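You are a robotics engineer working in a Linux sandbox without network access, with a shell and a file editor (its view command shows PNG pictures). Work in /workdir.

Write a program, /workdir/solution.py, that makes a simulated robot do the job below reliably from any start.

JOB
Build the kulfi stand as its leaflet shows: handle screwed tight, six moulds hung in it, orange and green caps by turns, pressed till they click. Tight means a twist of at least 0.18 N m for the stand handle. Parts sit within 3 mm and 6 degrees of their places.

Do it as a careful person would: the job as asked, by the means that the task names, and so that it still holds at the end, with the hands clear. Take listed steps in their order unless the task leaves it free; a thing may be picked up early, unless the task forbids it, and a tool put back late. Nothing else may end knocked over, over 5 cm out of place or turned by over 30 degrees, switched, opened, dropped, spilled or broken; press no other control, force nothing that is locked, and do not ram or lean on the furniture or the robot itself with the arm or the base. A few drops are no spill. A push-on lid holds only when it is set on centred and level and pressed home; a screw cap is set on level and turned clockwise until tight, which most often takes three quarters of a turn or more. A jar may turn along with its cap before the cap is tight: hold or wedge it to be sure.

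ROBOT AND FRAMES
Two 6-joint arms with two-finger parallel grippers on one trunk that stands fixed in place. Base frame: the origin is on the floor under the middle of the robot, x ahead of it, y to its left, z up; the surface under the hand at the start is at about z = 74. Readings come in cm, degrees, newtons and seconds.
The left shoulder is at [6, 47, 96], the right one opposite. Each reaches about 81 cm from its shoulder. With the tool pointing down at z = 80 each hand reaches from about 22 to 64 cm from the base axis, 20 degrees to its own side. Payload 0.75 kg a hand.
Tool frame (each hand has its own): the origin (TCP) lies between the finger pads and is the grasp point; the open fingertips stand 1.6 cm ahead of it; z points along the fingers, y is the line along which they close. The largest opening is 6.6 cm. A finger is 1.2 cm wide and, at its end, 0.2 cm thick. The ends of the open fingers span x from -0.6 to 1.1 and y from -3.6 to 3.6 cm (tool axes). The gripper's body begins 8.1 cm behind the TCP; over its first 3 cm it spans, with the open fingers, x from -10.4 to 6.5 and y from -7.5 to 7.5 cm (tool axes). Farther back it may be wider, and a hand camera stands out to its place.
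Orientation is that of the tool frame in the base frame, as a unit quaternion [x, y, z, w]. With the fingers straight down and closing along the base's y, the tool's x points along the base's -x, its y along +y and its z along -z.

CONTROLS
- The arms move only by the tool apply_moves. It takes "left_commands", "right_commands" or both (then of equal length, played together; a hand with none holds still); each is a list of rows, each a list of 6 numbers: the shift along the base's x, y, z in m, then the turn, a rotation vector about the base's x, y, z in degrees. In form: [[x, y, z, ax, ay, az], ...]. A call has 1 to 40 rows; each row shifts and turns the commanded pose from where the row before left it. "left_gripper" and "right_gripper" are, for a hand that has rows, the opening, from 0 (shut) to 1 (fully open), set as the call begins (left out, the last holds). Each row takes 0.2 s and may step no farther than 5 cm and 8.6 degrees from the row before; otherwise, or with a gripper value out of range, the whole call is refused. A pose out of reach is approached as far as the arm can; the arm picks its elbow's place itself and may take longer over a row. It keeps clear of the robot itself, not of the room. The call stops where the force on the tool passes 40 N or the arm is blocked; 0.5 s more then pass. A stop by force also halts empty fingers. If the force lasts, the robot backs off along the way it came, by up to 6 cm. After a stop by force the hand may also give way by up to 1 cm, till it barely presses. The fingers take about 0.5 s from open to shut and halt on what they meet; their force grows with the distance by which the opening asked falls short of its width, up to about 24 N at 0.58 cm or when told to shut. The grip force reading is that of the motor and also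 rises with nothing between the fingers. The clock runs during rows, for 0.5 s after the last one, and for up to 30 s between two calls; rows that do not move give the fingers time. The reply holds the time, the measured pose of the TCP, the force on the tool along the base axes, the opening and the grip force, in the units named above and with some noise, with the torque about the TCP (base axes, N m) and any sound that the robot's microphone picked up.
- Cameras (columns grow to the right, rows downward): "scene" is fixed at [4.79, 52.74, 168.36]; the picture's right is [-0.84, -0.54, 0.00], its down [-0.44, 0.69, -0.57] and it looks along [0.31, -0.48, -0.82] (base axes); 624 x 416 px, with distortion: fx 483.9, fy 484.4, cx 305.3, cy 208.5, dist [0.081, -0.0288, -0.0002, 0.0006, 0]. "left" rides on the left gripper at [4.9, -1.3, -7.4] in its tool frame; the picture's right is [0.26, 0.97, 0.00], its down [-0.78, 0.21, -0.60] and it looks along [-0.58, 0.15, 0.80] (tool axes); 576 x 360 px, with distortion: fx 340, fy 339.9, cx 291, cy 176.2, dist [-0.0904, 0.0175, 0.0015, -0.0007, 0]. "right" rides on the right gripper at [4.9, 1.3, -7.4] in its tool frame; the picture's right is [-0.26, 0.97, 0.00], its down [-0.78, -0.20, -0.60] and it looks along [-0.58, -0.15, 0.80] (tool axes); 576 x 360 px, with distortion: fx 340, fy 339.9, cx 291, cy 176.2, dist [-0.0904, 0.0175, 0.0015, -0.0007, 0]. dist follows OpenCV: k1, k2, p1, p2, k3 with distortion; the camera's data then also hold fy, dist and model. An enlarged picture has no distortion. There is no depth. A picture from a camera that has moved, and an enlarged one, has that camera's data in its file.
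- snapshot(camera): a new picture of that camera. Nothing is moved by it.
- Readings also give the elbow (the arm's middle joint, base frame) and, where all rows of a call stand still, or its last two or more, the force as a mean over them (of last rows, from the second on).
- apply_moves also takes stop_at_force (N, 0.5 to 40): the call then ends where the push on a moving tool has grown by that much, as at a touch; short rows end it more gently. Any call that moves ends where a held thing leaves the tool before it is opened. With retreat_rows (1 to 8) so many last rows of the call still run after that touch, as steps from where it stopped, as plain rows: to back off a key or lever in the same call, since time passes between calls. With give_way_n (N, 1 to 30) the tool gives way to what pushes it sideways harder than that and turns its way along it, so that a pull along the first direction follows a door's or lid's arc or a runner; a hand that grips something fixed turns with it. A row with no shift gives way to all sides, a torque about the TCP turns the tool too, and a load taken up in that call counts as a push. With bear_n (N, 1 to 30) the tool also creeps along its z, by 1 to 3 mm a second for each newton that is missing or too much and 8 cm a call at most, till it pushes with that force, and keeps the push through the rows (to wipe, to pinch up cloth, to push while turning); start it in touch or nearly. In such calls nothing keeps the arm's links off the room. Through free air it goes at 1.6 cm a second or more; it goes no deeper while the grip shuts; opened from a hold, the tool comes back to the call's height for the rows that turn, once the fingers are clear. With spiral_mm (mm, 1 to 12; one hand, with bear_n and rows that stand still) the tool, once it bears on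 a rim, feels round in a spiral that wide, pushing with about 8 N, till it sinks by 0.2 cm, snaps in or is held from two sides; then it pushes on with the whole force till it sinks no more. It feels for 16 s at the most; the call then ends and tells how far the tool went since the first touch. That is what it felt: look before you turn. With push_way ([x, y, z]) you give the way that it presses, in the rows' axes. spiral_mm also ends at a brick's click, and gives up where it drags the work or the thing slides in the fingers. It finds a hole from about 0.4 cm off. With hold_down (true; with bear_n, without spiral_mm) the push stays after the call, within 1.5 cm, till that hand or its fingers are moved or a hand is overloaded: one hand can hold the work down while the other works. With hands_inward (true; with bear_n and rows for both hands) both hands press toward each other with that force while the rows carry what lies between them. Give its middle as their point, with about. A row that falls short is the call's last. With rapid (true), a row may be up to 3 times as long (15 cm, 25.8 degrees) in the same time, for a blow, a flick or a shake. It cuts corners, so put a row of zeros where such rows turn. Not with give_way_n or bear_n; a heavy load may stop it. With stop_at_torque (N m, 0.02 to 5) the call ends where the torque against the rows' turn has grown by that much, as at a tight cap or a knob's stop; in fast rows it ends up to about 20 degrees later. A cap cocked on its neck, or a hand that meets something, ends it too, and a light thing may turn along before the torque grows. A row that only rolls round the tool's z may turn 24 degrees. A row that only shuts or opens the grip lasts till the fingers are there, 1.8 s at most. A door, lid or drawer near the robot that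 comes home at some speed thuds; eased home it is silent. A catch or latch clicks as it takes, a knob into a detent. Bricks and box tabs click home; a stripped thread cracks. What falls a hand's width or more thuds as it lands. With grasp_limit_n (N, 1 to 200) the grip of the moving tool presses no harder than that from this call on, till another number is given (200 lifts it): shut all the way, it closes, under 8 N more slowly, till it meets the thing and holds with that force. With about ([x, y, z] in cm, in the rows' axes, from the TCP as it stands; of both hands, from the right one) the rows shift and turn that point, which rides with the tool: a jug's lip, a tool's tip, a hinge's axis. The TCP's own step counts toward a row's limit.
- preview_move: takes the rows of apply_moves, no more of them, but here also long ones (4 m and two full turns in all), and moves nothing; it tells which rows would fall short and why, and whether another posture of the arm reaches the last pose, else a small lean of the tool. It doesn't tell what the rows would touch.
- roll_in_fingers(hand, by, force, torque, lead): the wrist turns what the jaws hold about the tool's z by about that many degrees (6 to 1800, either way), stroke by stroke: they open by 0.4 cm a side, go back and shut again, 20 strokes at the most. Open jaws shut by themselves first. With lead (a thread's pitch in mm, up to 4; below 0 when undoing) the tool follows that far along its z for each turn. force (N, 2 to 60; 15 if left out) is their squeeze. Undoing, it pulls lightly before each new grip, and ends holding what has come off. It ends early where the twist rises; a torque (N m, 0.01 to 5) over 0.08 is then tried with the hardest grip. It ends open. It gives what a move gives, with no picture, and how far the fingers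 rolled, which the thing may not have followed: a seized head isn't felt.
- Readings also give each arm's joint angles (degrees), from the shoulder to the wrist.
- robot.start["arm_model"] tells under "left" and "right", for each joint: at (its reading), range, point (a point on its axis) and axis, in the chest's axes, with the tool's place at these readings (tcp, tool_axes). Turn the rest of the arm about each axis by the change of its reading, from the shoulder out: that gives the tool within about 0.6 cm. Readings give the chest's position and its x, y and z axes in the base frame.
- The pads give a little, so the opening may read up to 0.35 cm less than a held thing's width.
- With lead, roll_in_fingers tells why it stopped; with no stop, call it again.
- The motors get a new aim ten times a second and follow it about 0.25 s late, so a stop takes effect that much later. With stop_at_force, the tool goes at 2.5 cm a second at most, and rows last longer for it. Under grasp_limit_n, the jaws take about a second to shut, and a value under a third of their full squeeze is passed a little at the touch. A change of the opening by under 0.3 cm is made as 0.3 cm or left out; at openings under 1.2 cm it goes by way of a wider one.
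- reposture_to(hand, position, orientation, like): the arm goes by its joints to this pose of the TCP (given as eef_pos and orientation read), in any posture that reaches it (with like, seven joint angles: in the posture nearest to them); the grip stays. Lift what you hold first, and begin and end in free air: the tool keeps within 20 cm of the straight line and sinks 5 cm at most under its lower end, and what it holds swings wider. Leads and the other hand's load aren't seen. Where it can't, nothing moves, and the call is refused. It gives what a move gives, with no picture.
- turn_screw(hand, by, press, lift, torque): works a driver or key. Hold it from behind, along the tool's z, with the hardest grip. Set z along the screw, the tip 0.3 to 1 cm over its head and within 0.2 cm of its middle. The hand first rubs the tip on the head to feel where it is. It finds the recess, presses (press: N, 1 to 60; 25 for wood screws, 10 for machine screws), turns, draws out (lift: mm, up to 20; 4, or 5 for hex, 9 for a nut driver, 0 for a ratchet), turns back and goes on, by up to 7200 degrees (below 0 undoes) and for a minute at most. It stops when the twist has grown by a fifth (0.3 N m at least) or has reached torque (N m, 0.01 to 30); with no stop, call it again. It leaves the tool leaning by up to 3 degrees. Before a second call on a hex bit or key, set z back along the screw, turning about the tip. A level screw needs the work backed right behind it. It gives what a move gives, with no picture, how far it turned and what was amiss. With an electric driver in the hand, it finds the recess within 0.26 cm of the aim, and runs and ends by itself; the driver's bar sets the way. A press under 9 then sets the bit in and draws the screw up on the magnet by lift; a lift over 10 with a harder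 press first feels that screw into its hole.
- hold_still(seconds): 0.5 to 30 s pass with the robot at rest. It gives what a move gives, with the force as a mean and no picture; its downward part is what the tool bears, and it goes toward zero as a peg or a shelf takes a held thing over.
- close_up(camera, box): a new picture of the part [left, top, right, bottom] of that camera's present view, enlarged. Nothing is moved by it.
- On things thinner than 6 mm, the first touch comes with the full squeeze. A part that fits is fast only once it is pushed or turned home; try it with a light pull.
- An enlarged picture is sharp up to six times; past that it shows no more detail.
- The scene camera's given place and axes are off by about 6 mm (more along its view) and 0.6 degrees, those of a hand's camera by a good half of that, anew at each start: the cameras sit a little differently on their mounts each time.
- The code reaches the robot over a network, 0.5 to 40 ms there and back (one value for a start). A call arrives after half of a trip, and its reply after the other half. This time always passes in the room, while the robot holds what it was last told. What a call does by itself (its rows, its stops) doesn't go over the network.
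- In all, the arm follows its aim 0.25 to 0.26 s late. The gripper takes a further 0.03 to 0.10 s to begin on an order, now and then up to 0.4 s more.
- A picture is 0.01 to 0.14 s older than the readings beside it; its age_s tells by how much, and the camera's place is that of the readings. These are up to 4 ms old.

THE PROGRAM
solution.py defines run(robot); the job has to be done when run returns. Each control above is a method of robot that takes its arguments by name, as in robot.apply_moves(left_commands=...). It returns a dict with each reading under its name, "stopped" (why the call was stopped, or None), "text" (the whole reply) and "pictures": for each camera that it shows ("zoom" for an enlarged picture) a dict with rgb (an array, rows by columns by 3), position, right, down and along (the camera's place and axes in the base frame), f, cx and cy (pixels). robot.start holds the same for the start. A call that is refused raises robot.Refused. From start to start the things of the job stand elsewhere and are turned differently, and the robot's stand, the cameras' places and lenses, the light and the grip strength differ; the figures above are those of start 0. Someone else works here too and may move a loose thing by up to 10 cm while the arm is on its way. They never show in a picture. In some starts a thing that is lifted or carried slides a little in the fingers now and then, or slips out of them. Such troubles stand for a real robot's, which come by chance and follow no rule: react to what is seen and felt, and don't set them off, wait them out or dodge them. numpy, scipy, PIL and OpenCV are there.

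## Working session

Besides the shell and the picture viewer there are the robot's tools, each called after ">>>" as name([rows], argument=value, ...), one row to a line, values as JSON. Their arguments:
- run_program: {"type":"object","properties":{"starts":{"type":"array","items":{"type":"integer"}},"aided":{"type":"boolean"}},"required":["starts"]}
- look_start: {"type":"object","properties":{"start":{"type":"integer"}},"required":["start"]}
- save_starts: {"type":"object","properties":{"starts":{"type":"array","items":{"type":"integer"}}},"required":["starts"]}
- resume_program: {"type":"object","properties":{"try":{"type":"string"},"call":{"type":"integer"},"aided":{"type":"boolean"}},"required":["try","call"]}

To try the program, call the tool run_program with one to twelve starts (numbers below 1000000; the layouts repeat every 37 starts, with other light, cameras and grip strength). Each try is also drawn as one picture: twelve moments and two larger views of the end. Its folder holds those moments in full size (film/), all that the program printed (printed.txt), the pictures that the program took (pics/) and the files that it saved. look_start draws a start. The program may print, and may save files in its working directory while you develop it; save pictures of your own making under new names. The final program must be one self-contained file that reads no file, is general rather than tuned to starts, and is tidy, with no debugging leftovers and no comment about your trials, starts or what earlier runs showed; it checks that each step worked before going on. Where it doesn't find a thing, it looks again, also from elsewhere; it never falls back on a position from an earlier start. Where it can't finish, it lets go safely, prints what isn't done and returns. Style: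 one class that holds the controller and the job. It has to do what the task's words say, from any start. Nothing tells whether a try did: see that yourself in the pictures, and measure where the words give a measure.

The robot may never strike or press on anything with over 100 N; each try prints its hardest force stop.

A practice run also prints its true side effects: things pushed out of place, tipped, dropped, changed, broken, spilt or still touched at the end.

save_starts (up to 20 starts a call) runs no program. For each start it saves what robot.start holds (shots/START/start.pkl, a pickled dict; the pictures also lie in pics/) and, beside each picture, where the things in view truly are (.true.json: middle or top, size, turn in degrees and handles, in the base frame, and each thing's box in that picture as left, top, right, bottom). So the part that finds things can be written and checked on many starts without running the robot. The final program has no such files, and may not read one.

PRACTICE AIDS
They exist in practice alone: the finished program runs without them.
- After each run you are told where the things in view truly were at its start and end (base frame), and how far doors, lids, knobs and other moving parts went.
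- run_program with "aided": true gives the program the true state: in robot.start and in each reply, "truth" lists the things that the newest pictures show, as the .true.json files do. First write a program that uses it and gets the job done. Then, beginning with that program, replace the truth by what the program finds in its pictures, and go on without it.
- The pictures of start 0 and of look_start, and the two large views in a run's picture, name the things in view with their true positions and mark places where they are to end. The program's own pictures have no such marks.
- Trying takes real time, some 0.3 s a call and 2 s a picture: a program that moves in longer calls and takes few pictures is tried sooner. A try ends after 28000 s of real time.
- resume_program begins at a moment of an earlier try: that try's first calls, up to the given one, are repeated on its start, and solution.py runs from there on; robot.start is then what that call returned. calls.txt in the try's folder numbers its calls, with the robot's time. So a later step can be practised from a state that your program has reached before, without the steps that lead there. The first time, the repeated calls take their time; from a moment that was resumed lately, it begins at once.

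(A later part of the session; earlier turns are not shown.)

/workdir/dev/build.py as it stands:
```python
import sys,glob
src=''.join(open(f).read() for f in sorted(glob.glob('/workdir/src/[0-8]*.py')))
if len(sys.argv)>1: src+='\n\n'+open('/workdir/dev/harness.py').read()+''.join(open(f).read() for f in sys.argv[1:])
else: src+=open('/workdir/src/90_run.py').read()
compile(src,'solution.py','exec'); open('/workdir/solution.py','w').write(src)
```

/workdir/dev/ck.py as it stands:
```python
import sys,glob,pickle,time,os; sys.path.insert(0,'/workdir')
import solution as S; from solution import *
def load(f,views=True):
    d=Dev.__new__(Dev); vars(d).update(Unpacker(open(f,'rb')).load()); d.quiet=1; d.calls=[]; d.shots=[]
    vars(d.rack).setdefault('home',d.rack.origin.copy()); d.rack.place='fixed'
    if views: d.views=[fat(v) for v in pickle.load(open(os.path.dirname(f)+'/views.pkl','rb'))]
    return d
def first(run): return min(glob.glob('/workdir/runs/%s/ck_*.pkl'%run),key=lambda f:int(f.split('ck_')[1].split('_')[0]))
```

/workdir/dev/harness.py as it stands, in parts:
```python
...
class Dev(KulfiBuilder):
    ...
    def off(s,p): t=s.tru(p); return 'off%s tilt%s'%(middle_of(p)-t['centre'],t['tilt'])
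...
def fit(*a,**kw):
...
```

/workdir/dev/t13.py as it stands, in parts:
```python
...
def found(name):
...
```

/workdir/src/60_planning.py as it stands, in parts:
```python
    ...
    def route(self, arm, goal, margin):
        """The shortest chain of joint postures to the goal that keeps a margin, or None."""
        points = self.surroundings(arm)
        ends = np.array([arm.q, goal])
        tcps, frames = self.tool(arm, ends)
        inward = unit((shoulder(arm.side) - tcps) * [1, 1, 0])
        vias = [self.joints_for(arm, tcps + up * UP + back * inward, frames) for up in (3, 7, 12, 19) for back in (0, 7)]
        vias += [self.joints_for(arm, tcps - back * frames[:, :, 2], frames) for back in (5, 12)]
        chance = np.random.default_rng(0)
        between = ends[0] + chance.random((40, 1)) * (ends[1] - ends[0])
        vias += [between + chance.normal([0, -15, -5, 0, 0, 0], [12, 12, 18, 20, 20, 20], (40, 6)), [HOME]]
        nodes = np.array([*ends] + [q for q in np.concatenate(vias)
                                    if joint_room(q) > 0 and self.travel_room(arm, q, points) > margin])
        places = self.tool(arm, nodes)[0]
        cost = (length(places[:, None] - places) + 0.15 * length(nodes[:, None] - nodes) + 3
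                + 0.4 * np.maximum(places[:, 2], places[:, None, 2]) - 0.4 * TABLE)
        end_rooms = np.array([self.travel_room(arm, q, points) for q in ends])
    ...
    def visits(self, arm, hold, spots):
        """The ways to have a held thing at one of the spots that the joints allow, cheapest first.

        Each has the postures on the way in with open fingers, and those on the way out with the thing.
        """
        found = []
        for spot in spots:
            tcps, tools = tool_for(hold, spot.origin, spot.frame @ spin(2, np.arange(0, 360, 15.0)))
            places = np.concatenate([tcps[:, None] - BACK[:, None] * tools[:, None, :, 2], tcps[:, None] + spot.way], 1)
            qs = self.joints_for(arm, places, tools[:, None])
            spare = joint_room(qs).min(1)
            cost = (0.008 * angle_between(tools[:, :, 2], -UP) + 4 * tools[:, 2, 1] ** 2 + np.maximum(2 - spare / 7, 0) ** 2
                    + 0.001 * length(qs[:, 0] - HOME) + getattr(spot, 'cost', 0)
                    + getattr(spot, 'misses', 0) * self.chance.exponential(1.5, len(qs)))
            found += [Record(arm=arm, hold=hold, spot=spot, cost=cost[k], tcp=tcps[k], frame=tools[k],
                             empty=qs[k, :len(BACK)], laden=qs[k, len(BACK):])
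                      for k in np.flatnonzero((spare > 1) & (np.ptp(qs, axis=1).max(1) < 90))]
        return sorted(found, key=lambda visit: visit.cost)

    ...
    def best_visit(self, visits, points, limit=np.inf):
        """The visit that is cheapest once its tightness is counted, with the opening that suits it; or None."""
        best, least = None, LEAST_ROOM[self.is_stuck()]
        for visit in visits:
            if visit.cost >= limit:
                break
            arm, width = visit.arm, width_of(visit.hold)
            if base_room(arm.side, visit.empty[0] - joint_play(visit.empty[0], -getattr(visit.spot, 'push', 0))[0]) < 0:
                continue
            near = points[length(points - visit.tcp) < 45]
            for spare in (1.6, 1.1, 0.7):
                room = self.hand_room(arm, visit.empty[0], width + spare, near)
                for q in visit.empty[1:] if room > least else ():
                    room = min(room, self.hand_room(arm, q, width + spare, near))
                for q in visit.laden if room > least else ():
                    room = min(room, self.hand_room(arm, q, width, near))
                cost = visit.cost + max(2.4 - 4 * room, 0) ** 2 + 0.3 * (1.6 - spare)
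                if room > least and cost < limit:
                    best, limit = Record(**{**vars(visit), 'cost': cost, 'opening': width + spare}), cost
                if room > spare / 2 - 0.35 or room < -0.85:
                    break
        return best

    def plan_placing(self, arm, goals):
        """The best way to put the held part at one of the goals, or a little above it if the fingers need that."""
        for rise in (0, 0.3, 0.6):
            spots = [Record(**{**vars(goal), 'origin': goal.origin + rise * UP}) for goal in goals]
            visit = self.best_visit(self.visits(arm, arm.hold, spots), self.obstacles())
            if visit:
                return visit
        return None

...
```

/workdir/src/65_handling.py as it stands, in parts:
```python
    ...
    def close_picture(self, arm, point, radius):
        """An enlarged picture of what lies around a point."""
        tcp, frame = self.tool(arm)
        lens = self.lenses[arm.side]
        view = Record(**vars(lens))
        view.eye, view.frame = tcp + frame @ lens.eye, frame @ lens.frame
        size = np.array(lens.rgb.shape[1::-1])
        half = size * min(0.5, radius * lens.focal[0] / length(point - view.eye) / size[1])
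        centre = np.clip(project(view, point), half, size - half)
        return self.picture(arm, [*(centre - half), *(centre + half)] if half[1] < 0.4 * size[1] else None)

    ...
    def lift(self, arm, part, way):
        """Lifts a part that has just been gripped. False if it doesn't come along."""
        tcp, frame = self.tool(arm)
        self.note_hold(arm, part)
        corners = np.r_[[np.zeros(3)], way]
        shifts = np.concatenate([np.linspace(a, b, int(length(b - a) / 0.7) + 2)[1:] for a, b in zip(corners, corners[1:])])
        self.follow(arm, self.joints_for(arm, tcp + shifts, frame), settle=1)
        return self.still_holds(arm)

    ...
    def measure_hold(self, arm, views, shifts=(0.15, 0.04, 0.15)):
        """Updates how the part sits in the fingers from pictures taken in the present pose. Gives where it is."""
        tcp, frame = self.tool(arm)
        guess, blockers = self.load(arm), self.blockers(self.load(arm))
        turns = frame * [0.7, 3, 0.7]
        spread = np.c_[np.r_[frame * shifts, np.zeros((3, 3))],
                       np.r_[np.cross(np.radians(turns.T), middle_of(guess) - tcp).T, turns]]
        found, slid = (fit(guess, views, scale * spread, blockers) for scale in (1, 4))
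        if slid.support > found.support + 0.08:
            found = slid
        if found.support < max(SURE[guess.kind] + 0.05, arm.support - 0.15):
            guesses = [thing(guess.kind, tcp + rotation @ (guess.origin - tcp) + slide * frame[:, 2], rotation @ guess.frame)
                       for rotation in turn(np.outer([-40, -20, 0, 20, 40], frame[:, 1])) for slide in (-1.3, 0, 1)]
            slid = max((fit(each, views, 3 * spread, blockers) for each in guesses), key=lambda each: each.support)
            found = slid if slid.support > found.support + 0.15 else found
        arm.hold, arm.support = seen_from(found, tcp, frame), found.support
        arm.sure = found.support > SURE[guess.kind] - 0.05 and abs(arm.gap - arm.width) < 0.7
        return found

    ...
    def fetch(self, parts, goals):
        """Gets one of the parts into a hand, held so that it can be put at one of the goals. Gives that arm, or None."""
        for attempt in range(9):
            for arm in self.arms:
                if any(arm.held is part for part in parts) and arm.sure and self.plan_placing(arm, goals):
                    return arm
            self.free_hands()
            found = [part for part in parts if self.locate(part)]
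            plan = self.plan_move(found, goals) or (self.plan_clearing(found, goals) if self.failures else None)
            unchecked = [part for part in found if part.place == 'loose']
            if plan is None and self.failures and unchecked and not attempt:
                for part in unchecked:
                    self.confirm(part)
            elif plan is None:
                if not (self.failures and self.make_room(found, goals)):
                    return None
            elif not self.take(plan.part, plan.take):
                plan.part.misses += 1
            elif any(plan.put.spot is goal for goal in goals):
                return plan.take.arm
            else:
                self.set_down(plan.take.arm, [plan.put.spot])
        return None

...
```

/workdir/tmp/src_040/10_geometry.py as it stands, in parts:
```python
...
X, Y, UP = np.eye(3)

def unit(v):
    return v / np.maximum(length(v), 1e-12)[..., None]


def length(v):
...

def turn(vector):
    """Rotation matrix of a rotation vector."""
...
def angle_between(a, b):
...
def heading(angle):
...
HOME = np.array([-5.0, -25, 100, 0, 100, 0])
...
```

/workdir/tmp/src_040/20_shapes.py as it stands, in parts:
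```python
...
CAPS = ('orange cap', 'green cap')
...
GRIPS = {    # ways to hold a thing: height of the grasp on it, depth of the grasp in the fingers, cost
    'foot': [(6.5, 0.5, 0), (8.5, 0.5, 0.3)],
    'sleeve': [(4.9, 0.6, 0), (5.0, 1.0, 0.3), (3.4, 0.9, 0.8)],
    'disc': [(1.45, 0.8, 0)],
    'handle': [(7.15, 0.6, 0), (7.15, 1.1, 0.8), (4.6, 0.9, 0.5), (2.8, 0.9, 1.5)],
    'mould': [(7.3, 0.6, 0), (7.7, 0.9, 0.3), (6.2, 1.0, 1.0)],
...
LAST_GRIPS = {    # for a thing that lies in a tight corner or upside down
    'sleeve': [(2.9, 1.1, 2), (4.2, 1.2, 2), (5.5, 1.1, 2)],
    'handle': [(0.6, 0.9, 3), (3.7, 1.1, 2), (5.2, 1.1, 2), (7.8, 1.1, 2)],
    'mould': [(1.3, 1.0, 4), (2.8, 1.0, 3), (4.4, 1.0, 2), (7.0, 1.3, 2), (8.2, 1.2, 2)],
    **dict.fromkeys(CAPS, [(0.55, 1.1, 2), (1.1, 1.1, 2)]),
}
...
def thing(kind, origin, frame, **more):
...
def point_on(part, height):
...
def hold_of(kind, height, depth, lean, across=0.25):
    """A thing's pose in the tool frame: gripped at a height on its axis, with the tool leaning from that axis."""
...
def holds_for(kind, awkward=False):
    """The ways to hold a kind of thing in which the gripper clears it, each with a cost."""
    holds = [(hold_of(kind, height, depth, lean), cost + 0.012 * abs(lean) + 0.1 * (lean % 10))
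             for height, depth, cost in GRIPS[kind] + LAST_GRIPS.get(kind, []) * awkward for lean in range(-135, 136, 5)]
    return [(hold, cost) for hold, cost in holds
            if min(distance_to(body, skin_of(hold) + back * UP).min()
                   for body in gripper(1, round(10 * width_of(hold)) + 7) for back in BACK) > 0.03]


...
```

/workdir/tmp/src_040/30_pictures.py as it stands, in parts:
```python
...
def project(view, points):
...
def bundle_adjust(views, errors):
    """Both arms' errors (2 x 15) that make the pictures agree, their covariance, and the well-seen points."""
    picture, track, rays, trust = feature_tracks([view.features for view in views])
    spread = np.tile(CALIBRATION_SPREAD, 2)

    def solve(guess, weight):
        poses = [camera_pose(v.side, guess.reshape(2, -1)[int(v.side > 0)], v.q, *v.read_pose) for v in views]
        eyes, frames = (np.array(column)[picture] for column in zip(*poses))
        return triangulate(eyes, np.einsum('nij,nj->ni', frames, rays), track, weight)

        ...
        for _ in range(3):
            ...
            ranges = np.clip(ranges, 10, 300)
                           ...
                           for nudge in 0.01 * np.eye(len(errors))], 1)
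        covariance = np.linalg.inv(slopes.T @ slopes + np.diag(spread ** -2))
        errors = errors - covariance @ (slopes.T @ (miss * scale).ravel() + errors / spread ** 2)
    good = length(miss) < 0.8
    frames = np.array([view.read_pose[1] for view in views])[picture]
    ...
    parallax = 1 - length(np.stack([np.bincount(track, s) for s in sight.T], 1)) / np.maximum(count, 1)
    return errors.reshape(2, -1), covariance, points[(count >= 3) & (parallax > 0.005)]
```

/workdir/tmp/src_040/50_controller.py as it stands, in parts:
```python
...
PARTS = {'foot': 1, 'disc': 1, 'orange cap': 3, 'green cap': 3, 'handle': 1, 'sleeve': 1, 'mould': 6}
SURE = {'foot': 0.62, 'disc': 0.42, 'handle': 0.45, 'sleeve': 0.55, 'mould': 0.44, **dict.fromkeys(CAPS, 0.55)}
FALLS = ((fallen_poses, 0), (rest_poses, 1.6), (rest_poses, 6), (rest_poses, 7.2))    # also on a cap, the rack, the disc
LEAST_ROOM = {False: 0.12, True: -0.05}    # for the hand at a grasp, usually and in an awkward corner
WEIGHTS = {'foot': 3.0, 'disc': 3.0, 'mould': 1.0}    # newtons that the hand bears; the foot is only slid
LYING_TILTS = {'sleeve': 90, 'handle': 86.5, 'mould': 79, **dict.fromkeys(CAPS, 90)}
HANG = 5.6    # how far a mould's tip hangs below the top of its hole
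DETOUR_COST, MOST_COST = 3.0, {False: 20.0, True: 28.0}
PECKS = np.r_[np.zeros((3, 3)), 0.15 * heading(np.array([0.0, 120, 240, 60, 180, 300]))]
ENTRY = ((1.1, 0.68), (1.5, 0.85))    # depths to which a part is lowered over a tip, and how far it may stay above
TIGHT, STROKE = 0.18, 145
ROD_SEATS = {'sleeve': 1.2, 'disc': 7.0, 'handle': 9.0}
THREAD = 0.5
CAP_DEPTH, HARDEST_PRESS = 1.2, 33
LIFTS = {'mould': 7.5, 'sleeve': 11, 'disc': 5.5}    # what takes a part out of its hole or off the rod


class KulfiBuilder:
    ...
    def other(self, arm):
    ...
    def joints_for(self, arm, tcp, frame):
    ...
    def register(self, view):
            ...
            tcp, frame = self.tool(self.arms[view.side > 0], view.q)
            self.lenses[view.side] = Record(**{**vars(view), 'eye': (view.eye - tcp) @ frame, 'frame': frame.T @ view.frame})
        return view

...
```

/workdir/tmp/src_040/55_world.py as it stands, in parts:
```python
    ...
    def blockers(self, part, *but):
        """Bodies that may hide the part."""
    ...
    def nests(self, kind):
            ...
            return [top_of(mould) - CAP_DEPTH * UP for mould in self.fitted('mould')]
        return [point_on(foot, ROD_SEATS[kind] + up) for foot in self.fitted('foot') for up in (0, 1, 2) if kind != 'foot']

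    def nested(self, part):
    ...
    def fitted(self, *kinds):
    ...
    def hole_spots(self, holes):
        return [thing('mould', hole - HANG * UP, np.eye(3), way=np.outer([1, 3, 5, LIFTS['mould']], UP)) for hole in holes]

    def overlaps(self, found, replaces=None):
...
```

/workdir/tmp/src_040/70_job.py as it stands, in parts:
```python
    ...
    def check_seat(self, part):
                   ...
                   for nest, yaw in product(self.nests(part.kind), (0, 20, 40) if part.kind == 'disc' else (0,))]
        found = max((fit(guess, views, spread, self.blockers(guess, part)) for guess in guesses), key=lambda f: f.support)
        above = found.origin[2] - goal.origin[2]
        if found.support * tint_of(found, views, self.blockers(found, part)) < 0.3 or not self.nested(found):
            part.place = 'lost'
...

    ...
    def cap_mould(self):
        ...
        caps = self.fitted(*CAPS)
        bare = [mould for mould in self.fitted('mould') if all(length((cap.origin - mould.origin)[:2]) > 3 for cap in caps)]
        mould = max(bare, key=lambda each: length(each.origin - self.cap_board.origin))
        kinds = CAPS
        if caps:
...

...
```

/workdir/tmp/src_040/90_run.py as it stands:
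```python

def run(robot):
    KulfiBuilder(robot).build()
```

```bash
cd /workdir && cat src/40_finding.py
```

```text
# ---------------------------------------------------------------- finding and measuring things

COLOURS = ('black', 'orange', 'green', 'steel')
DIRECTIONS = 8
SEEN = 1 << 16    # a map holds SEEN where the view is free, plus the strength of what it shows


def colour_shares(rgb):
    """How much pixels have each of the COLOURS, from 0 to 1."""
    red, green, blue = np.moveaxis(rgb.astype(np.float32) + 1, -1, 0)
    warmth = (red - blue) / red
    black = np.minimum((135 - rgb.max(-1).astype(np.float32)) / 35, (0.62 - warmth) / 0.12)
    orange = np.minimum(warmth - np.interp(red, [100, 170, 235, 255], [0.72, 0.62, 0.62, 0.55]),
                        red / green - np.interp(red, [100, 170], [1.6, 1.2])) / 0.08
    steel = np.minimum((0.5 - warmth) / 0.12, (red - 90) / 40)
    return np.clip([black, orange, (green / np.maximum(red, blue) - 1.05) / 0.15, steel], 0, 1)


def shows_colour(part):
    """An upright mould only mirrors the table."""
    return part.shape.colour and (part.kind != 'mould' or tilt_of(part) > 45)


def patches_of(parts):
    """Sets of corners whose hulls cover the parts' bodies and outlines."""
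    wires = [np.linspace(a, b, 4) @ part.frame.T + part.origin for part in parts for a, b in part.shape.wires]
    return [body.corners for body in bodies_of(parts)] + [wire[k:k + 2] for wire in wires for k in range(3)]


def unexplained(view, known):
    """1 where the picture shows neither the robot nor one of the known patches."""
    if not hasattr(view, 'free'):
        view.free = robot_mask(view)
    free = view.free.copy()
    for corners in known:
        depth = ((corners - view.eye) @ view.frame[:, 2]).min()
        if depth > 8:
            shape = cv2.convexHull(project(view, corners).astype(np.int32))
            cv2.fillConvexPoly(free, shape, 0)
            cv2.polylines(free, [shape], True, 0, int(0.4 * view.focal[0] / depth) + 2)
    return free


def ground_maps(view, known, low, size, cell, level, blur):
    """Edge strength by direction, and colours, of a picture laid onto a level plane."""
    xs, ys = (low[i] + cell * np.arange(size[i]) for i in range(2))
    grid = np.stack([*np.meshgrid(xs, ys, indexing='ij'), np.full(size, level)], -1)
    pixels = project(view, grid)
    free = (in_picture(view, pixels) & (sample(unexplained(view, known), pixels) > 0)
            & ((grid - view.eye) @ view.frame[:, 2] > 3))
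    footprint = cell * view.focal[0] / length(grid.mean((0, 1)) - view.eye)
    rgb = sample(cv2.GaussianBlur(view.rgb, (0, 0), max(0.6, 0.45 * footprint)), pixels)
    lab = cv2.cvtColor(rgb.astype(np.float32) / 255, cv2.COLOR_RGB2Lab)
    dx, dy = (cv2.Sobel(lab, -1, *order, scale=1 / 8) for order in ((0, 1), (1, 0)))
    xx, xy, yy = (dx * dx).sum(-1), (dx * dy).sum(-1), (dy * dy).sum(-1)
    layers = []
    for angle in np.arange(DIRECTIONS) * 2 * np.pi / DIRECTIONS:
        along = (xx + yy + (xx - yy) * np.cos(angle)) / 2 + xy * np.sin(angle)
        edge = np.maximum(xx + yy - 4 * along, 0).astype(np.float32)
        edge = edge / (edge + 2.0 ** 2)
        edge = cv2.GaussianBlur(edge, (0, 0), blur / cell)
        layers.append(0.5 + (edge - 0.8 * cv2.blur(edge, (int(2.5 / cell) | 1,) * 2)) / 2)
    layers += list(0.35 + 0.5 * colour_shares(rgb))
    return (np.array(layers) * 255 + SEEN).astype(np.int32) * free


def stands_out(part):
    """Whether its colour tells a part from what it lies on; steel looks like the boards."""
    return shows_colour(part) and (part.shape.colour != 'steel' or skin_of(part)[:, 2].min() < BOARD_TOP - 0.2)


def ranked(guesses):
    """The best guess of each way to rest, then the second best of each, and so on."""
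    counts = Counter()
    for guess in sorted(guesses, key=lambda each: -each.score):
        counts[guess.rest] += 1
        guess.rank = counts[guess.rest], -guess.score
    return sorted(guesses, key=lambda each: each.rank)


def search(kinds, centre, radius, views, step=0.5, poses=rest_poses, rise=0.0, known=()):
    """The best-matching poses of each kind within a square around the centre, best first."""
    cell, level = 0.4 * step, TABLE + 3 + rise
    offsets = np.arange(-radius, radius + step / 2, step)
    shapes = [SHAPES[kind] for kind in kinds]
    reach = radius + 7 + max(BOARD[0] if shape.wires else shape.profile[:, 0].max() for shape in shapes)
    low, count = np.asarray(centre[:2]) - reach, int(2 * reach / cell)
    trials = []
    for kind in kinds:
        for height, tilt, bearings in poses(kind):
            for angle, frame in zip(bearings, spin(2, np.array(bearings, float)) @ spin(1, tilt)):
                origin = np.array([*centre[:2], height + rise]) - frame[:, 2] * SHAPES[kind].height / 2
                trials.append(thing(kind, origin, frame, rest=(kind, height, tilt), sector=angle // 60 * (tilt > 0)))
    strength, seen, asked = np.zeros((3, len(trials), len(offsets), len(offsets)), np.float32)
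    for view in views:
        maps = ground_maps(view, known, low, (count, count), cell, level, 0.3 * step).ravel()
        for index, trial in enumerate(trials):
            points, tangents = outline(trial, view.eye, 1.5 if trial.shape.wires else 0.6)
            sight = points - view.eye
            flat = tangents - sight * (tangents[:, 2:] / sight[:, 2:])
            layer = np.round(bearing(flat) * DIRECTIONS / 180).astype(int) % DIRECTIONS
            if stands_out(trial):
                tinted = np.tile(trial.shape.tinted, (3, 1)) @ trial.frame.T + trial.origin
                sight = np.r_[sight, tinted - view.eye]
                layer = np.r_[layer, [DIRECTIONS + COLOURS.index(trial.shape.colour)] * len(tinted)]
            scale = (level - view.eye[2]) / np.minimum(sight[:, 2:], -1)
            i, j = (np.clip((view.eye[k] + scale * (sight[:, k:k + 1] + offsets) - low[k]) / cell + 0.5, 0,
                            count - 1).astype(np.int32) for k in range(2))
            total = maps.take(((layer[:, None].astype(np.int32) * count + i) * count)[:, :, None] + j[:, None]).sum(0)
            strength[index] += total % SEEN / 127.5 - total // SEEN
            seen[index] += total // SEEN
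            asked[index] += len(layer)
    score = strength / (seen + 0.3 * asked / len(views) + 0.1 * asked)
    found = []
    for _, group in groupby(range(len(trials)), lambda index: (trials[index].rest, trials[index].sector)):
        group = list(group)
        best = score[group].max(0)
        for i, j in np.argwhere(best == ndimage.maximum_filter(best, int(2.5 / step) | 1)):
            trial = trials[group[score[group, i, j].argmax()]]
            found.append(thing(trial.kind, trial.origin + [offsets[i], offsets[j], 0], trial.frame, rest=trial.rest,
                               score=best[i, j]))
    return ranked(found)


def edge_profiles(part, riders, view, blockers, reach):
    """Across each visible edge of the part, the picture's contrast every half pixel, and how the edge moves there.

    The slopes are pixels per cm of shift and per degree of turn about the part's middle.
    """
    scale = view.focal[0] / length(middle_of(part) - view.eye)
    size = max(part.shape.height, np.ptp(fixed_edges(part.kind, 1.0)[0][:, 0]))
    group = [part] + [carried(rider, part.origin, part.frame) for rider in riders]
    points, tangents = joint_outline(group, view.eye, round(float(np.clip(5 / scale, size / 45, 1.0)), 1))
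    pixels = project(view, points)
    keep = in_picture(view, pixels, 5) & ((points - view.eye) @ view.frame[:, 2] > 2)
    keep[keep] = ~hidden(points[keep], view.eye, view.robot, 0.08)
    keep[keep] = ~hidden(points[keep], view.eye, blockers, -0.03)
    if keep.sum() < 3:
        return None
    points, tangents, pixels = points[keep], tangents[keep], pixels[keep]
    along = unit(project(view, points + 0.01 * tangents) - pixels)
    across = along[:, ::-1] * [-1, 1]
    span = int(2 * (reach * scale + 4))
    line = pixels[:, None] + np.arange(-span - 1, span + 2)[:, None] / 2 * across[:, None]
    if not hasattr(view, 'lab'):
        view.lab = lab_of(view)
    strips = [sample(view.lab, line + shift * along[:, None]) for shift in (-1.5, 0, 1.5)]
    colours = sum(strips) / 3
    contrast = length(colours[:, 2:] - colours[:, :-2])
    slant = length(strips[2] - strips[0])[:, 1:-1] / 3
    shifts = np.stack([((project(view, points + 0.01 * axis) - pixels) * across).sum(1) / 0.01 for axis in np.eye(3)], 1)
    return Record(contrast=contrast, clean=np.maximum(contrast - 1.5 * slant, 0), span=span, scale=scale,
                  slopes=np.c_[shifts, np.cross(points - middle_of(part), shifts) * np.pi / 180], across=across)


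def nearest_edges(profile, width):
    """For each profile, the offset in pixels of the edge that fits best within about the width, and its weight."""
    contrast, offsets = profile.contrast, np.arange(1 - profile.span, profile.span) / 2
    peak = (contrast[:, 1:-1] >= contrast[:, 2:]) & (contrast[:, 1:-1] > contrast[:, :-2])
    merit = peak * np.sqrt(profile.clean[:, 1:-1]) * np.exp(-0.5 * (offsets / width) ** 2)
    row, best = np.arange(len(merit)), merit.argmax(1)
    a, b, c = (contrast[row, best + k] for k in range(3))
    offset = offsets[best] + 0.25 * np.clip((a - c) / np.minimum(a - 2 * b + c, -1e-6), -1, 1)
    return offset, np.clip((profile.clean[row, best + 1] - 0.7) / 1.5, 0, 1) * (merit.max(1) > 0)


def nudged(part, change):
    """The part shifted by change[:3] and turned about its middle by change[3:]."""
    rotation, middle = turn(change[3:]), middle_of(part)
    return thing(part.kind, middle + change[:3] + rotation @ (part.origin - middle), rotation @ part.frame)


def fit(guess, views, spread, blockers=(), riders=()):
    """The pose near the guess whose outline, with that of the riders given in its frame, matches the views best.

    The columns of spread are the guess's independent uncertainties (shift, turn). The result's support is the
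    share of its visible outline that lies on an edge, its evidence that outline's count of points, and its doubt
    the uncertainty of its middle.
    """
    part, moved = nudged(guess, np.zeros(6)), np.zeros(spread.shape[1])
    extent = length(fixed_edges(part.kind, 1.0)[0] - UP * part.shape.height / 2).max()
    wander = max(length(spread[:3].T).max(), np.radians(length(spread[3:].T).max()) * extent / 2)
    chance = np.random.default_rng(0)
    for stage in (1, 0.5, 0, 0, 0):
        profiles = [p for view in views if (p := edge_profiles(part, riders, view, blockers, 3 * wander * stage + 0.1))]
        if not profiles:
            return thing(part.kind, guess.origin, guess.frame, support=0.0, evidence=0, doubt=np.inf)
        slopes = np.concatenate([p.slopes for p in profiles]) @ spread
        if stage:
            moved = moved + best_change(profiles, slopes, moved, stage, wander, chance)
        else:
            change, covariance, matched = refined_change(profiles, slopes, moved)
            moved = moved + change
        part = nudged(guess, spread @ moved)
    doubt = np.sqrt(np.linalg.eigvalsh(spread[:3] @ covariance @ spread[:3].T)[-1])
    return thing(part.kind, part.origin, part.frame, support=matched.mean(), evidence=len(matched), doubt=doubt)


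def best_change(profiles, slopes, moved, stage, wander, chance):
    """A coarse fit: tries ever closer sets of pose changes against the blurred edge profiles."""
    best = np.zeros((1, len(moved)))
    spans = np.concatenate([np.full(len(p.clean), p.span) for p in profiles])
    starts = np.cumsum(2 * spans + 1) - spans - 1
    for width in stage * np.array([1.2, 0.7, 0.4, 0.2, 0.1]):
        table = []
        for p in profiles:
            edge = p.clean ** 2 / (p.clean ** 2 + 1.5 ** 2) * (0.6 + 0.4 * p.clean / (p.clean + 6))
            edge = edge * (p.contrast >= 0.9 * ndimage.maximum_filter1d(p.contrast, 5, axis=1))
            sigma = max(1.5, 0.4 * width * wander * p.scale)
            table.append(ndimage.gaussian_filter1d(edge, sigma, axis=1).ravel() * sigma ** 0.7)
        tries = np.r_[best, (best[:, None] + width * chance.normal(size=(len(best), 600 // len(best), len(moved))))
                      .reshape(-1, len(moved))]
        cells = np.clip(np.rint(2 * tries @ slopes.T).astype(int), -spans, spans) + starts
        merit = np.concatenate(table)[cells].mean(1) * (1 - 0.008 * ((tries + moved) ** 2).sum(1))
        best = tries[np.argsort(-merit)[:10]]
    return best[0]


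def refined_change(profiles, slopes, moved):
    """A least-squares step to the nearest edges, in which each picture may be off by its calibration."""
    offsets, weights = joined([nearest_edges(p, max(1.5, 0.06 * p.scale)) for p in profiles])
    tolerance = np.concatenate([np.full(len(p.clean), max(0.7, 0.03 * p.scale)) for p in profiles])
    slack = np.zeros((len(slopes), 2 * len(profiles)))
    first = 0
    for k, p in enumerate(profiles):
        slack[first:first + len(p.across), 2 * k:2 * k + 2] = p.across * max(0.25, 0.03 * p.scale)
        first += len(p.across)
    slopes = np.c_[slopes, slack]
    change, prior = np.zeros(slopes.shape[1]), np.r_[moved, np.zeros(slack.shape[1])]
    for _ in range(5):
        miss = (offsets - slopes @ change) / tolerance
        weight = 0.5 * weights / (1 + miss ** 2) / tolerance ** 2
        covariance = np.linalg.inv(slopes.T @ (slopes * weight[:, None]) + np.eye(len(change)))
        change = covariance @ (slopes.T @ (weight * offsets) - prior)
    count = len(moved)
    return change[:count], covariance[:count, :count], weights * np.exp(-0.25 * miss ** 2)


def loose_spread(part, shift=0.35):
    """Uncertainty of a thing found at rest."""
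    lean = 6.5 if part.kind in CAPS or tilt_of(part) > 10 else 0.1 if part.shape.wires else 1
    yaw = 1 if part.shape.wires else 2.5 if part.kind == 'disc' else 0.01
    return block_diag(np.diag([shift, shift, 0.4]), resting_frame(part.frame[:, 2]) * [lean, lean, yaw])


def tint_of(part, views, blockers=()):
    """How well the part has its kind's colour in the views, from 0 to 1."""
    if not shows_colour(part):
        return 1.0
    points, shares = part.shape.tinted @ part.frame.T + part.origin, []
    for view in views:
        pixels = project(view, points)
        seen = in_picture(view, pixels) & ~hidden(points + unit(view.eye - points), view.eye, [*view.robot, *blockers])
        shares += list(colour_shares(sample(view.rgb, pixels[None])[0])[COLOURS.index(part.shape.colour)][seen])
    return float(np.mean(shares)) if shares else 0.0


def in_cloth(points, views):
    """Which points show as blue checked cloth in nearly all views that look down on them."""
    blue, seen = np.zeros((2, len(points)))
    for view in views:
        red, _, cool = np.moveaxis(cv2.GaussianBlur(view.rgb, (0, 0), 0.8) + 1.0, -1, 0)
        cloth = cv2.morphologyEx(np.uint8((cool > 0.97 * red) & (red < 150)), cv2.MORPH_CLOSE, np.ones((11, 11)))
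        pixels = project(view, points)
        free = (in_picture(view, pixels) & (sample(unexplained(view, ()), pixels[None])[0] > 0)
                & (unit(view.eye - points)[:, 2] > 0.7))
        seen += free
        blue += free * sample(cv2.dilate(cloth, np.ones((5, 5))), pixels[None])[0]
    return (seen > 1) & (blue > 0.8 * seen)


def views_of(point, views, count):
    """The views that show a place best, as far as they do at all."""
    probes = point + np.r_[[np.zeros(3)], 5 * heading(60.0 * np.arange(6))]
    merits = [(in_picture(view, project(view, probes)) & ((probes - view.eye) @ view.frame[:, 2] > 3)
               & ~hidden(probes, view.eye, view.robot)).mean() * unit(view.eye - point)[2]
              / np.sqrt(length(view.eye - point)) for view in views]
    return [views[index] for index in np.argsort(merits)[::-1][:count] if merits[index] > 0]
```

```bash
cd /workdir && grep -n "doubt\b" src/*.py dev/harness.py | cut -c1-170; grep -n "bundle_adjust" src/*.py dev/*.py | cut -c1-140; cat dev/harness.py | cut -c1-220
```

```text
src/40_finding.py:177:    share of its visible outline that lies on an edge, its evidence that outline's count of points, and its doubt
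src/40_finding.py:187:            return thing(part.kind, guess.origin, guess.frame, support=0.0, evidence=0, doubt=np.inf)
src/40_finding.py:195:    doubt = np.sqrt(np.linalg.eigvalsh(spread[:3] @ covariance @ spread[:3].T)[-1])
src/40_finding.py:196:    return thing(part.kind, part.origin, part.frame, support=matched.mean(), evidence=len(matched), doubt=doubt)
dev/harness.py:20:        if hasattr(x,'kind'): return '%s%s t%.1f'%(x.kind,middle_of(x),tilt_of(x))+''.join(' %s%.2f'%(k[0],getattr(x,k)) for k in('support','rating','do
dev/harness.py:56:        if f.rating>.3: s.rates.append((s.n,f.kind,tilt_of(f),f.support,f.rating,f.evidence,len(views),sys._getframe(1).f_code.co_name,e,None,f.doubt))
src/30_pictures.py:102:def bundle_adjust(views, errors):
src/50_controller.py:206:        errors, _, points = bundle_adjust(self.views, np.array([arm.errors for arm in self.arms]))
dev/t24.py:6:        E=np.array([a.errors for a in d.arms]); e,_,P=bundle_adjust(d.views,E.copy()); P+=(E-e)[:,6:9].mean(0); np.save(f,P)
import pickle,time,traceback,os,glob,sys
np.set_printoptions(precision=2,suppress=True,linewidth=200)
def slim(v): return Record(**{k:(cv2.imencode('.png',x)[1] if k=='rgb' and x.ndim==3 else x) for k,x in vars(v).items() if k not in('lab','features','maps','free')})
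def jpg(v):
    if not hasattr(v,'jpg'): v.rgb=cv2.imencode('.jpg',cv2.imdecode(v.rgb,1),[cv2.IMWRITE_JPEG_QUALITY,93,cv2.IMWRITE_JPEG_SAMPLING_FACTOR,cv2.IMWRITE_JPEG_SAMPLING_FACTOR_444])[1]; v.jpg=1
    return v
def fat(v): v.rgb=cv2.imdecode(v.rgb,cv2.IMREAD_COLOR); return v
class Packer(pickle.Pickler):
    def persistent_id(s,o):
        for k,v in SHAPES.items():
            if o is v: return k
class Unpacker(pickle.Unpickler):
    def persistent_load(s,k): return SHAPES[k]
def brief(x):
    if isinstance(x,Record):
        if hasattr(x,'take'): return 'plan(%.2f %s -> %s)'%(x.cost,brief(x.take),brief(x.put))
        if hasattr(x,'laden'): return 'visit(%s lean%.0f tilt%.0f az%.0f c%.2f o%.1f)'%(x.arm.name,angle_between(x.hold.frame[:,2],-UP)*np.sign(x.hold.frame[0,2]),angle_between(x.frame[:,2],-UP),bearing(x.frame[:,0]),x.c
        if hasattr(x,'side') and hasattr(x,'aim'): return x.name
        if hasattr(x,'rgb'): return 'pic%d'%getattr(x,'n',0)
        if hasattr(x,'kind'): return '%s%s t%.1f'%(x.kind,middle_of(x),tilt_of(x))+''.join(' %s%.2f'%(k[0],getattr(x,k)) for k in('support','rating','doubt') if hasattr(x,k))
    if isinstance(x,(list,tuple)): return '['+', '.join(map(brief,x[:2]))+(' ..%d'%len(x) if len(x)>2 else '')+']'
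    if isinstance(x,np.ndarray): return str(x) if x.size<=6 else '*'
    return '%.2f'%x if isinstance(x,float) else str(x)
class Dev(KulfiBuilder):
    failures=0; searches_left=36; limit=2400; rates=[]
    def __init__(s,robot):
        s.calls=[]; s.shots=[]; s.t0=time.time(); s.n=0; s.now=robot.start['time_s']; s.depth=0; s.quiet=0; s.latest=[]
        super().__init__(robot)
    def call(s,control,**kw):
        r=super().call(control,**kw); s.n+=1; s.now=r.get('time_s',s.now)
        s.calls.append(dict(n=s.n,control=control,kw={k:v for k,v in kw.items() if 'commands' not in k},reply={k:v for k,v in r.items() if k not in('pictures','truth')},aims=[a.aim.copy() for a in s.arms],qs=[a.q.copy() 
        if r.get('truth') and r.get('pictures'): s.latest=r['truth']
        if control=='preview_move':
            if 'fall short' in r['text']: s.say('PREVIEW',r['text'][:200])
            return r
        if 'out of reach' in r['text']: s.say('SHORT',[l for l in r['text'].split('\n') if 'out of reach' in l][0])
        if r.get('stopped'): s.say('STOPPED',control,r['stopped'])
        if control=='reposture_to' and s.n>10: s.say('resync',kw['hand'])
        if s.n>s.limit or time.process_time()>1100: raise RuntimeError('too many calls or cpu')
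        ex=[l for l in r['text'].split('\n') if l.strip() and l.split(':')[0] not in r and control not in('snapshot','close_up') and 'allow' not in l and not l.startswith('Moved')]
        if ex: s.say('TEXT',control,ex)
        if r.get('heard'): s.say('HEARD',r['heard'])
        return r
    def say(s,*a): print('[%d %.0fs]'%(s.n,s.now)+' '*s.depth,*[brief(x) for x in a],flush=True)
    def tru(s,p):
        T=[t for t in s.latest if 'centre' in t and p.kind in t['name']]
        return min(T,key=lambda t:length(middle_of(p)-t['centre'])) if T else dict(centre=[np.nan]*3,tilt=np.nan,yaw=np.nan)
    def off(s,p): t=s.tru(p); return 'off%s tilt%s'%(middle_of(p)-t['centre'],t['tilt'])
    def picture(s,arm,zoom=None):
        v=super().picture(arm,zoom); v.n=s.n; v.truth=s.latest
        w=slim(v); w.model=[(p.kind,p.origin.copy(),p.frame.copy(),p.place) for p in s.parts]+[(a.held.kind,*[getattr(carried(a.hold,*s.tool(a)),k) for k in('origin','frame')],'held') for a in s.arms if a.held]
        s.shots.append(w); return v
    def rate(s,guess,views,replaces=None,scale=1):
        f=KulfiBuilder.rate(s,guess,views,replaces,scale); T=[t for v in views for t in getattr(v,'truth',[]) if 'centre' in t and f.kind in t['name']]
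        e=min([middle_of(f)-t['centre'] for t in T],key=length,default=np.full(3,99.))
        if f.rating>.3: s.rates.append((s.n,f.kind,tilt_of(f),f.support,f.rating,f.evidence,len(views),sys._getframe(1).f_code.co_name,e,None,f.doubt))
        if not s.quiet: s.say('rate',f,'n%d'%f.evidence,e)
        return f
    def checkpoint(s,name):
        state={k:v for k,v in vars(s).items() if k not in('robot','calls','shots','views','reply','t0','lenses')}
        state['lenses']={k:slim(v) for k,v in s.lenses.items()}
        if not os.path.exists('views.pkl'): pickle.dump([slim(v) for v in s.views],open('views.pkl','wb'))
        Packer(open('ck_%d_%s.pkl'%(s.n,name),'wb')).dump(state); s.say('CHECKPOINT',name)
    def restore(s):
        if s.now<5: return None
        best=[]
        for f in glob.glob('/workdir/runs/*/ck_*.pkl'):
            if os.path.dirname(f)==os.getcwd(): continue
            try: st=Unpacker(open(f,'rb')).load()
            except Exception: continue
            best.append((abs(st['now']-s.now)+sum(abs(a.q-b.q).sum() for a,b in zip(st['arms'],s.arms))-1e-9*os.path.getmtime(f),f))
        f=min(best)[1]; vars(s).update(Unpacker(open(f,'rb')).load()); s.views=[fat(v) for v in pickle.load(open(os.path.dirname(f)+'/views.pkl','rb'))]
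        for v in s.lenses.values(): fat(v)
        vars(s.rack).setdefault('home',s.rack.origin.copy()); s.rack.place='fixed'
        s.note(s.robot.start); s.depth=0; s.say('RESTORED',f); return f.split('_')[-1][:-4]
    def save(s):
        pickle.dump(dict(rates=s.rates,calls=s.calls,shots=[jpg(v) for v in s.shots],errors=[a.errors for a in s.arms],scenery=s.scenery,start={k:v for k,v in s.robot.start.items() if k!='pictures'}),open('log.pkl','wb')
def traced(name,enter=False):
    def method(s,*a,**kw):
        if enter and not s.quiet: s.say('>',name,*a)
        s.depth+=enter; s.quiet+=name in QUIET
        try: r=getattr(KulfiBuilder,name)(s,*a,**kw)
        finally: s.depth-=enter; s.quiet-=name in QUIET
        if not s.quiet and not(name in FAILS and r) and not(name=='candidates' and a[3]==1): s.say(name,*([] if enter or name in BARE else a),'=',r,*([s.off(r)] if isinstance(r,Record) and hasattr(r,'support') and hasatt
        return r
    if hasattr(KulfiBuilder,name): setattr(Dev,name,method)
QUIET=('take_stock','candidates','plan_move','plan_clearing'); FAILS=('suits','travel','glide','settle_at','still_holds'); BARE=('plan_clearing','plan_move','measure_stand','sight','rate','measure_hold','plan_transfer','
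for n in ('search_stand','measure_hold','plan_transfer','lift','bring','sight','confirm','look_at','release','measure_stand','slip_over','search_for','tighten','grip','check_seat','plan_nudge','plan_pull','plan_slide','c
for n in ('take','fetch','set_down','put','nudge','slide_rack','put_aside','place_foot','thread','screw_handle','hang_mould','cap_mould'): traced(n,True)
def run(robot):
    d=Dev(robot)
    try: experiment(d)
    except Exception: print("\n".join(traceback.format_exc().split("\n")[-14:]))
    d.say('real %.0f s, cpu %.0f s, %d MB'%(time.time()-d.t0,time.process_time(),__import__('resource').getrusage(0).ru_maxrss/1024)); d.save(); print('\n'*3000)
_fit=fit
def fit(*a,**kw):
    f=_fit(*a,**kw)
    if sys._getframe(1).f_code.co_name=='measure_stand' and f.kind!='mould': print('      stand fit s%.2f n%d views%d'%(f.support,f.evidence,len(a[1])))
    return f
```

```bash
cd /workdir && cat > tmp/e.py <<'E'
import sys; sys.path.insert(0,'dev'); from ed import *
sub('src/20_shapes.py','''    holds = [(hold_of(kind, height, depth, lean), cost + 0.012 * abs(lean) + 0.1 * (lean % 10))
             for height, depth, cost in GRIPS[kind] + LAST_GRIPS.get(kind, []) * awkward for lean in range(-135, 136, 5)]
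''','''    grips = GRIPS[kind] + LAST_GRIPS.get(kind, []) * awkward
    holds = [(hold_of(kind, height, depth, lean), cost + 0.012 * abs(lean) + 0.1 * (lean % 10))
             for height, depth, cost in grips for lean in range(-135, 136, 5)]
''')
sub('src/40_finding.py','''    shifts = np.stack([((project(view, points + 0.01 * axis) - pixels) * across).sum(1) / 0.01 for axis in np.eye(3)], 1)
''','''    shifts = np.stack([((project(view, points + 0.01 * axis) - pixels) * across).sum(1) / 0.01
                       for axis in np.eye(3)], 1)
''')
sub('src/40_finding.py','''share of its visible outline that lies on an edge, its evidence that outline's count of points, and its doubt
    the uncertainty of its middle.
''','''share of its visible outline that lies on an edge, and its evidence that outline's count of points.
''')
sub('src/40_finding.py',", evidence=0, doubt=np.inf)",", evidence=0)")
sub('src/40_finding.py',"change, covariance, matched = refined_change","change, matched = refined_change")
sub('src/40_finding.py','''    doubt = np.sqrt(np.linalg.eigvalsh(spread[:3] @ covariance @ spread[:3].T)[-1])
''','')
sub('src/40_finding.py',", evidence=len(matched), doubt=doubt)",", evidence=len(matched))")
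sub('src/40_finding.py','''        covariance = np.linalg.inv(slopes.T @ (slopes * weight[:, None]) + np.eye(len(change)))
        change = covariance @ (slopes.T @ (weight * offsets) - prior)
    count = len(moved)
    return change[:count], covariance[:count, :count], weights * np.exp(-0.25 * miss ** 2)
''','''        change = np.linalg.solve(slopes.T @ (slopes * weight[:, None]) + np.eye(len(change)),
                                 slopes.T @ (weight * offsets) - prior)
    return change[:len(moved)], weights * np.exp(-0.25 * miss ** 2)
''')
sub('src/40_finding.py','''    """A least-squares step to the nearest edges, in which each picture may be off by its calibration."""''','''    """A least-squares step to the nearest edges, and how well each point matches; each picture may be a little off."""''')
sub('src/30_pictures.py',"that make the pictures agree, their covariance, and the well-seen points.","that make the pictures agree, and the well-seen points.")
sub('src/30_pictures.py','''        covariance = np.linalg.inv(slopes.T @ slopes + np.diag(spread ** -2))
        errors = errors - covariance @ (slopes.T @ (miss * scale).ravel() + errors / spread ** 2)
''','''        errors = errors - np.linalg.solve(slopes.T @ slopes + np.diag(spread ** -2),
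                                          slopes.T @ (miss * scale).ravel() + errors / spread ** 2)
''')
sub('src/30_pictures.py',"errors.reshape(2, -1), covariance, points","errors.reshape(2, -1), points")
sub('src/50_controller.py',"errors, _, points = bundle_adjust","errors, points = bundle_adjust")
sub('src/50_controller.py','''FALLS = ((fallen_poses, 0), (rest_poses, 1.6), (rest_poses, 6), (rest_poses, 7.2))    # also on a cap, the rack, the disc
LEAST_ROOM = {False: 0.12, True: -0.05}    # for the hand at a grasp, usually and in an awkward corner
WEIGHTS = {'foot': 3.0, 'disc': 3.0, 'mould': 1.0}    # newtons that the hand bears; the foot is only slid
LYING_TILTS = {'sleeve': 90, 'handle': 86.5, 'mould': 79, **dict.fromkeys(CAPS, 90)}
HANG = 5.6    # how far a mould's tip hangs below the top of its hole
DETOUR_COST, MOST_COST = 3.0, {False: 20.0, True: 28.0}
PECKS = np.r_[np.zeros((3, 3)), 0.15 * heading(np.array([0.0, 120, 240, 60, 180, 300]))]
ENTRY = ((1.1, 0.68), (1.5, 0.85))    # depths to which a part is lowered over a tip, and how far it may stay above
TIGHT, STROKE = 0.18, 145
ROD_SEATS = {'sleeve': 1.2, 'disc': 7.0, 'handle': 9.0}
THREAD = 0.5
CAP_DEPTH, HARDEST_PRESS = 1.2, 33
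LIFTS = {'mould': 7.5, 'sleeve': 11, 'disc': 5.5}    # what takes a part out of its hole or off the rod
''','''# Where a dropped part may have come to rest: against something, or on a cap, the rack or the disc.
FALLS = ((fallen_poses, 0), (rest_poses, 1.6), (rest_poses, 6), (rest_poses, 7.2))
LYING_TILTS = {'sleeve': 90, 'handle': 86.5, 'mould': 79, **dict.fromkeys(CAPS, 90)}
# The shifts of aim with which a part is tried on a tip, one after the other.
PECKS = np.r_[np.zeros((3, 3)), 0.15 * heading(np.array([0.0, 120, 240, 60, 180, 300]))]
ENTRY = ((1.1, 0.68), (1.5, 0.85))                         # depth of a try over a tip, and how far it may fall short
ROD_SEATS = {'sleeve': 1.2, 'disc': 7.0, 'handle': 9.0}    # above the foot's underside
LIFTS = {'mould': 7.5, 'sleeve': 11, 'disc': 5.5}          # what takes a part out of its hole or off the rod
WEIGHTS = {'foot': 3.0, 'disc': 3.0, 'mould': 1.0}         # newtons that the hand bears; the foot is only slid
LEAST_ROOM = {False: 0.12, True: -0.05}                    # for the hand at a grasp, usually and in an awkward corner
DETOUR_COST, MOST_COST = 3.0, {False: 20.0, True: 28.0}    # of a regrasp, and of a whole plan
HANG = 5.6                                                 # how far a mould's tip hangs below the top of its hole
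THREAD, STROKE, TIGHT = 0.5, 145, 0.18                     # the handle's way down, the wrist's turn each way, N m
CAP_DEPTH, HARDEST_PRESS = 1.2, 33                         # how far a cap goes over its mould, newtons
''')
sub('src/50_controller.py',"SURE = {","# The share of its outline that has to show for a part to count as found.\nSURE = {")
sub('src/50_controller.py','''            self.lenses[view.side] = Record(**{**vars(view), 'eye': (view.eye - tcp) @ frame, 'frame': frame.T @ view.frame})
''','''            self.lenses[view.side] = changed(view, eye=(view.eye - tcp) @ frame, frame=frame.T @ view.frame)
''')
sub('src/10_geometry.py','''def unit(v):''','''def changed(record, **fields):
    """A copy of a record with some fields replaced."""
    return Record(**{**vars(record), **fields})


def unit(v):''')
sub('src/60_planning.py',"Record(**{**vars(visit), 'cost': cost, 'opening': width + spare})","changed(visit, cost=cost, opening=width + spare)")
sub('src/60_planning.py',"Record(**{**vars(goal), 'origin': goal.origin + rise * UP})","changed(goal, origin=goal.origin + rise * UP)")
sub('src/65_handling.py','''        view = Record(**vars(lens))
        view.eye, view.frame = tcp + frame @ lens.eye, frame @ lens.frame
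''','''        view = changed(lens, eye=tcp + frame @ lens.eye, frame=frame @ lens.frame)
''')
sub('src/55_world.py','''        return [point_on(foot, ROD_SEATS[kind] + up) for foot in self.fitted('foot') for up in (0, 1, 2) if kind != 'foot']
''','''        feet = self.fitted('foot') if kind in ROD_SEATS else []
        return [point_on(foot, ROD_SEATS[kind] + up) for foot in feet for up in (0, 1, 2)]
''')
sub('src/55_world.py','''        return [thing('mould', hole - HANG * UP, np.eye(3), way=np.outer([1, 3, 5, LIFTS['mould']], UP)) for hole in holes]
''','''        way = np.outer([1, 3, 5, LIFTS['mould']], UP)
        return [thing('mould', hole - HANG * UP, np.eye(3), way=way) for hole in holes]
''')
sub('src/60_planning.py','''        vias = [self.joints_for(arm, tcps + up * UP + back * inward, frames) for up in (3, 7, 12, 19) for back in (0, 7)]
''','''        vias = [self.joints_for(arm, tcps + up * UP + back * inward, frames)
                for up, back in product((3, 7, 12, 19), (0, 7))]
''')
sub('src/60_planning.py','''            cost = (0.008 * angle_between(tools[:, :, 2], -UP) + 4 * tools[:, 2, 1] ** 2 + np.maximum(2 - spare / 7, 0) ** 2
                    + 0.001 * length(qs[:, 0] - HOME) + getattr(spot, 'cost', 0)
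''','''            cost = (0.008 * angle_between(tools[:, :, 2], -UP) + 4 * tools[:, 2, 1] ** 2
                    + np.maximum(2 - spare / 7, 0) ** 2 + 0.001 * length(qs[:, 0] - HOME) + getattr(spot, 'cost', 0)
''')
sub('src/65_handling.py','''        shifts = np.concatenate([np.linspace(a, b, int(length(b - a) / 0.7) + 2)[1:] for a, b in zip(corners, corners[1:])])
''','''        shifts = np.concatenate([np.linspace(a, b, int(length(b - a) / 0.7) + 2)[1:]
                                 for a, b in zip(corners, corners[1:])])
''')
sub('src/65_handling.py','''            guesses = [thing(guess.kind, tcp + rotation @ (guess.origin - tcp) + slide * frame[:, 2], rotation @ guess.frame)
                       for rotation in turn(np.outer([-40, -20, 0, 20, 40], frame[:, 1])) for slide in (-1.3, 0, 1)]
''','''            guesses = [thing(guess.kind, tcp + tip @ (guess.origin - tcp) + slide * frame[:, 2], tip @ guess.frame)
                       for tip in turn(np.outer([-40, -20, 0, 20, 40], frame[:, 1])) for slide in (-1.3, 0, 1)]
''')
sub('src/65_handling.py','''"""Gets one of the parts into a hand, held so that it can be put at one of the goals. Gives that arm, or None."""''','''"""Gets one of the parts into a hand, held so that it can be put at a goal. Gives that arm, or None."""''')
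sub('src/70_job.py','''        found = max((fit(guess, views, spread, self.blockers(guess, part)) for guess in guesses), key=lambda f: f.support)
''','''        found = max((fit(guess, views, spread, self.blockers(guess, part)) for guess in guesses),
                    key=lambda each: each.support)
''')
sub('src/70_job.py','''        bare = [mould for mould in self.fitted('mould') if all(length((cap.origin - mould.origin)[:2]) > 3 for cap in caps)]
''','''        bare = [mould for mould in self.fitted('mould')
                if all(length((cap.origin - mould.origin)[:2]) > 3 for cap in caps)]
''')
sub('dev/harness.py',",None,f.doubt))",",None,0))")
E
python3 tmp/e.py && python3 dev/build.py && python3 dev/lint.py; grep -n "Refused" src/*.py; grep -l "Traceback\|Refused" runs/03*/printed.txt runs/04*/printed.txt
```

```text
undefined set()
undefined self set()
unused {'__init__'}
long [] lines 2428
src/50_controller.py:157:        except self.robot.Refused:
```

```bash
cd /workdir && python3 dev/build.py dev/full.py && cat > dev/t47.py <<'E'
from ck import *
out=[]
for r in sorted(glob.glob('/workdir/runs/0[34]*_start*')):
    try: f=first(os.path.basename(r)); d=load(f,False)
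    except Exception as e: continue
    if 'stand' not in f: continue
    out.append([d.rack.support,d.cap_board.support,d.table_edge.support,*d.rack.origin[:2],*d.cap_board.origin[:2],d.table_edge.origin[0]])
out=np.array(out); print(len(out)); print(np.sort(out,0)[[0,1,2,len(out)//2,-2,-1]])
E
cd dev; python3 t47.py
```

```text
48
[[  0.54   0.63   0.85  39.99  13.    40.32 -40.96  19.16]
 [  0.57   0.65   0.85  40.02  15.47  40.32 -39.23  19.25]
 [  0.58   0.65   0.87  40.17  19.56  42.12 -35.49  19.49]
 [  0.63   0.84   0.96  50.31  26.61  50.8  -29.15  29.49]
 [  0.75   0.92   0.98  62.35  36.43  61.06 -18.34  40.21]
 [  0.76   0.92   0.99  62.39  36.5   61.08 -18.33  40.22]]
```

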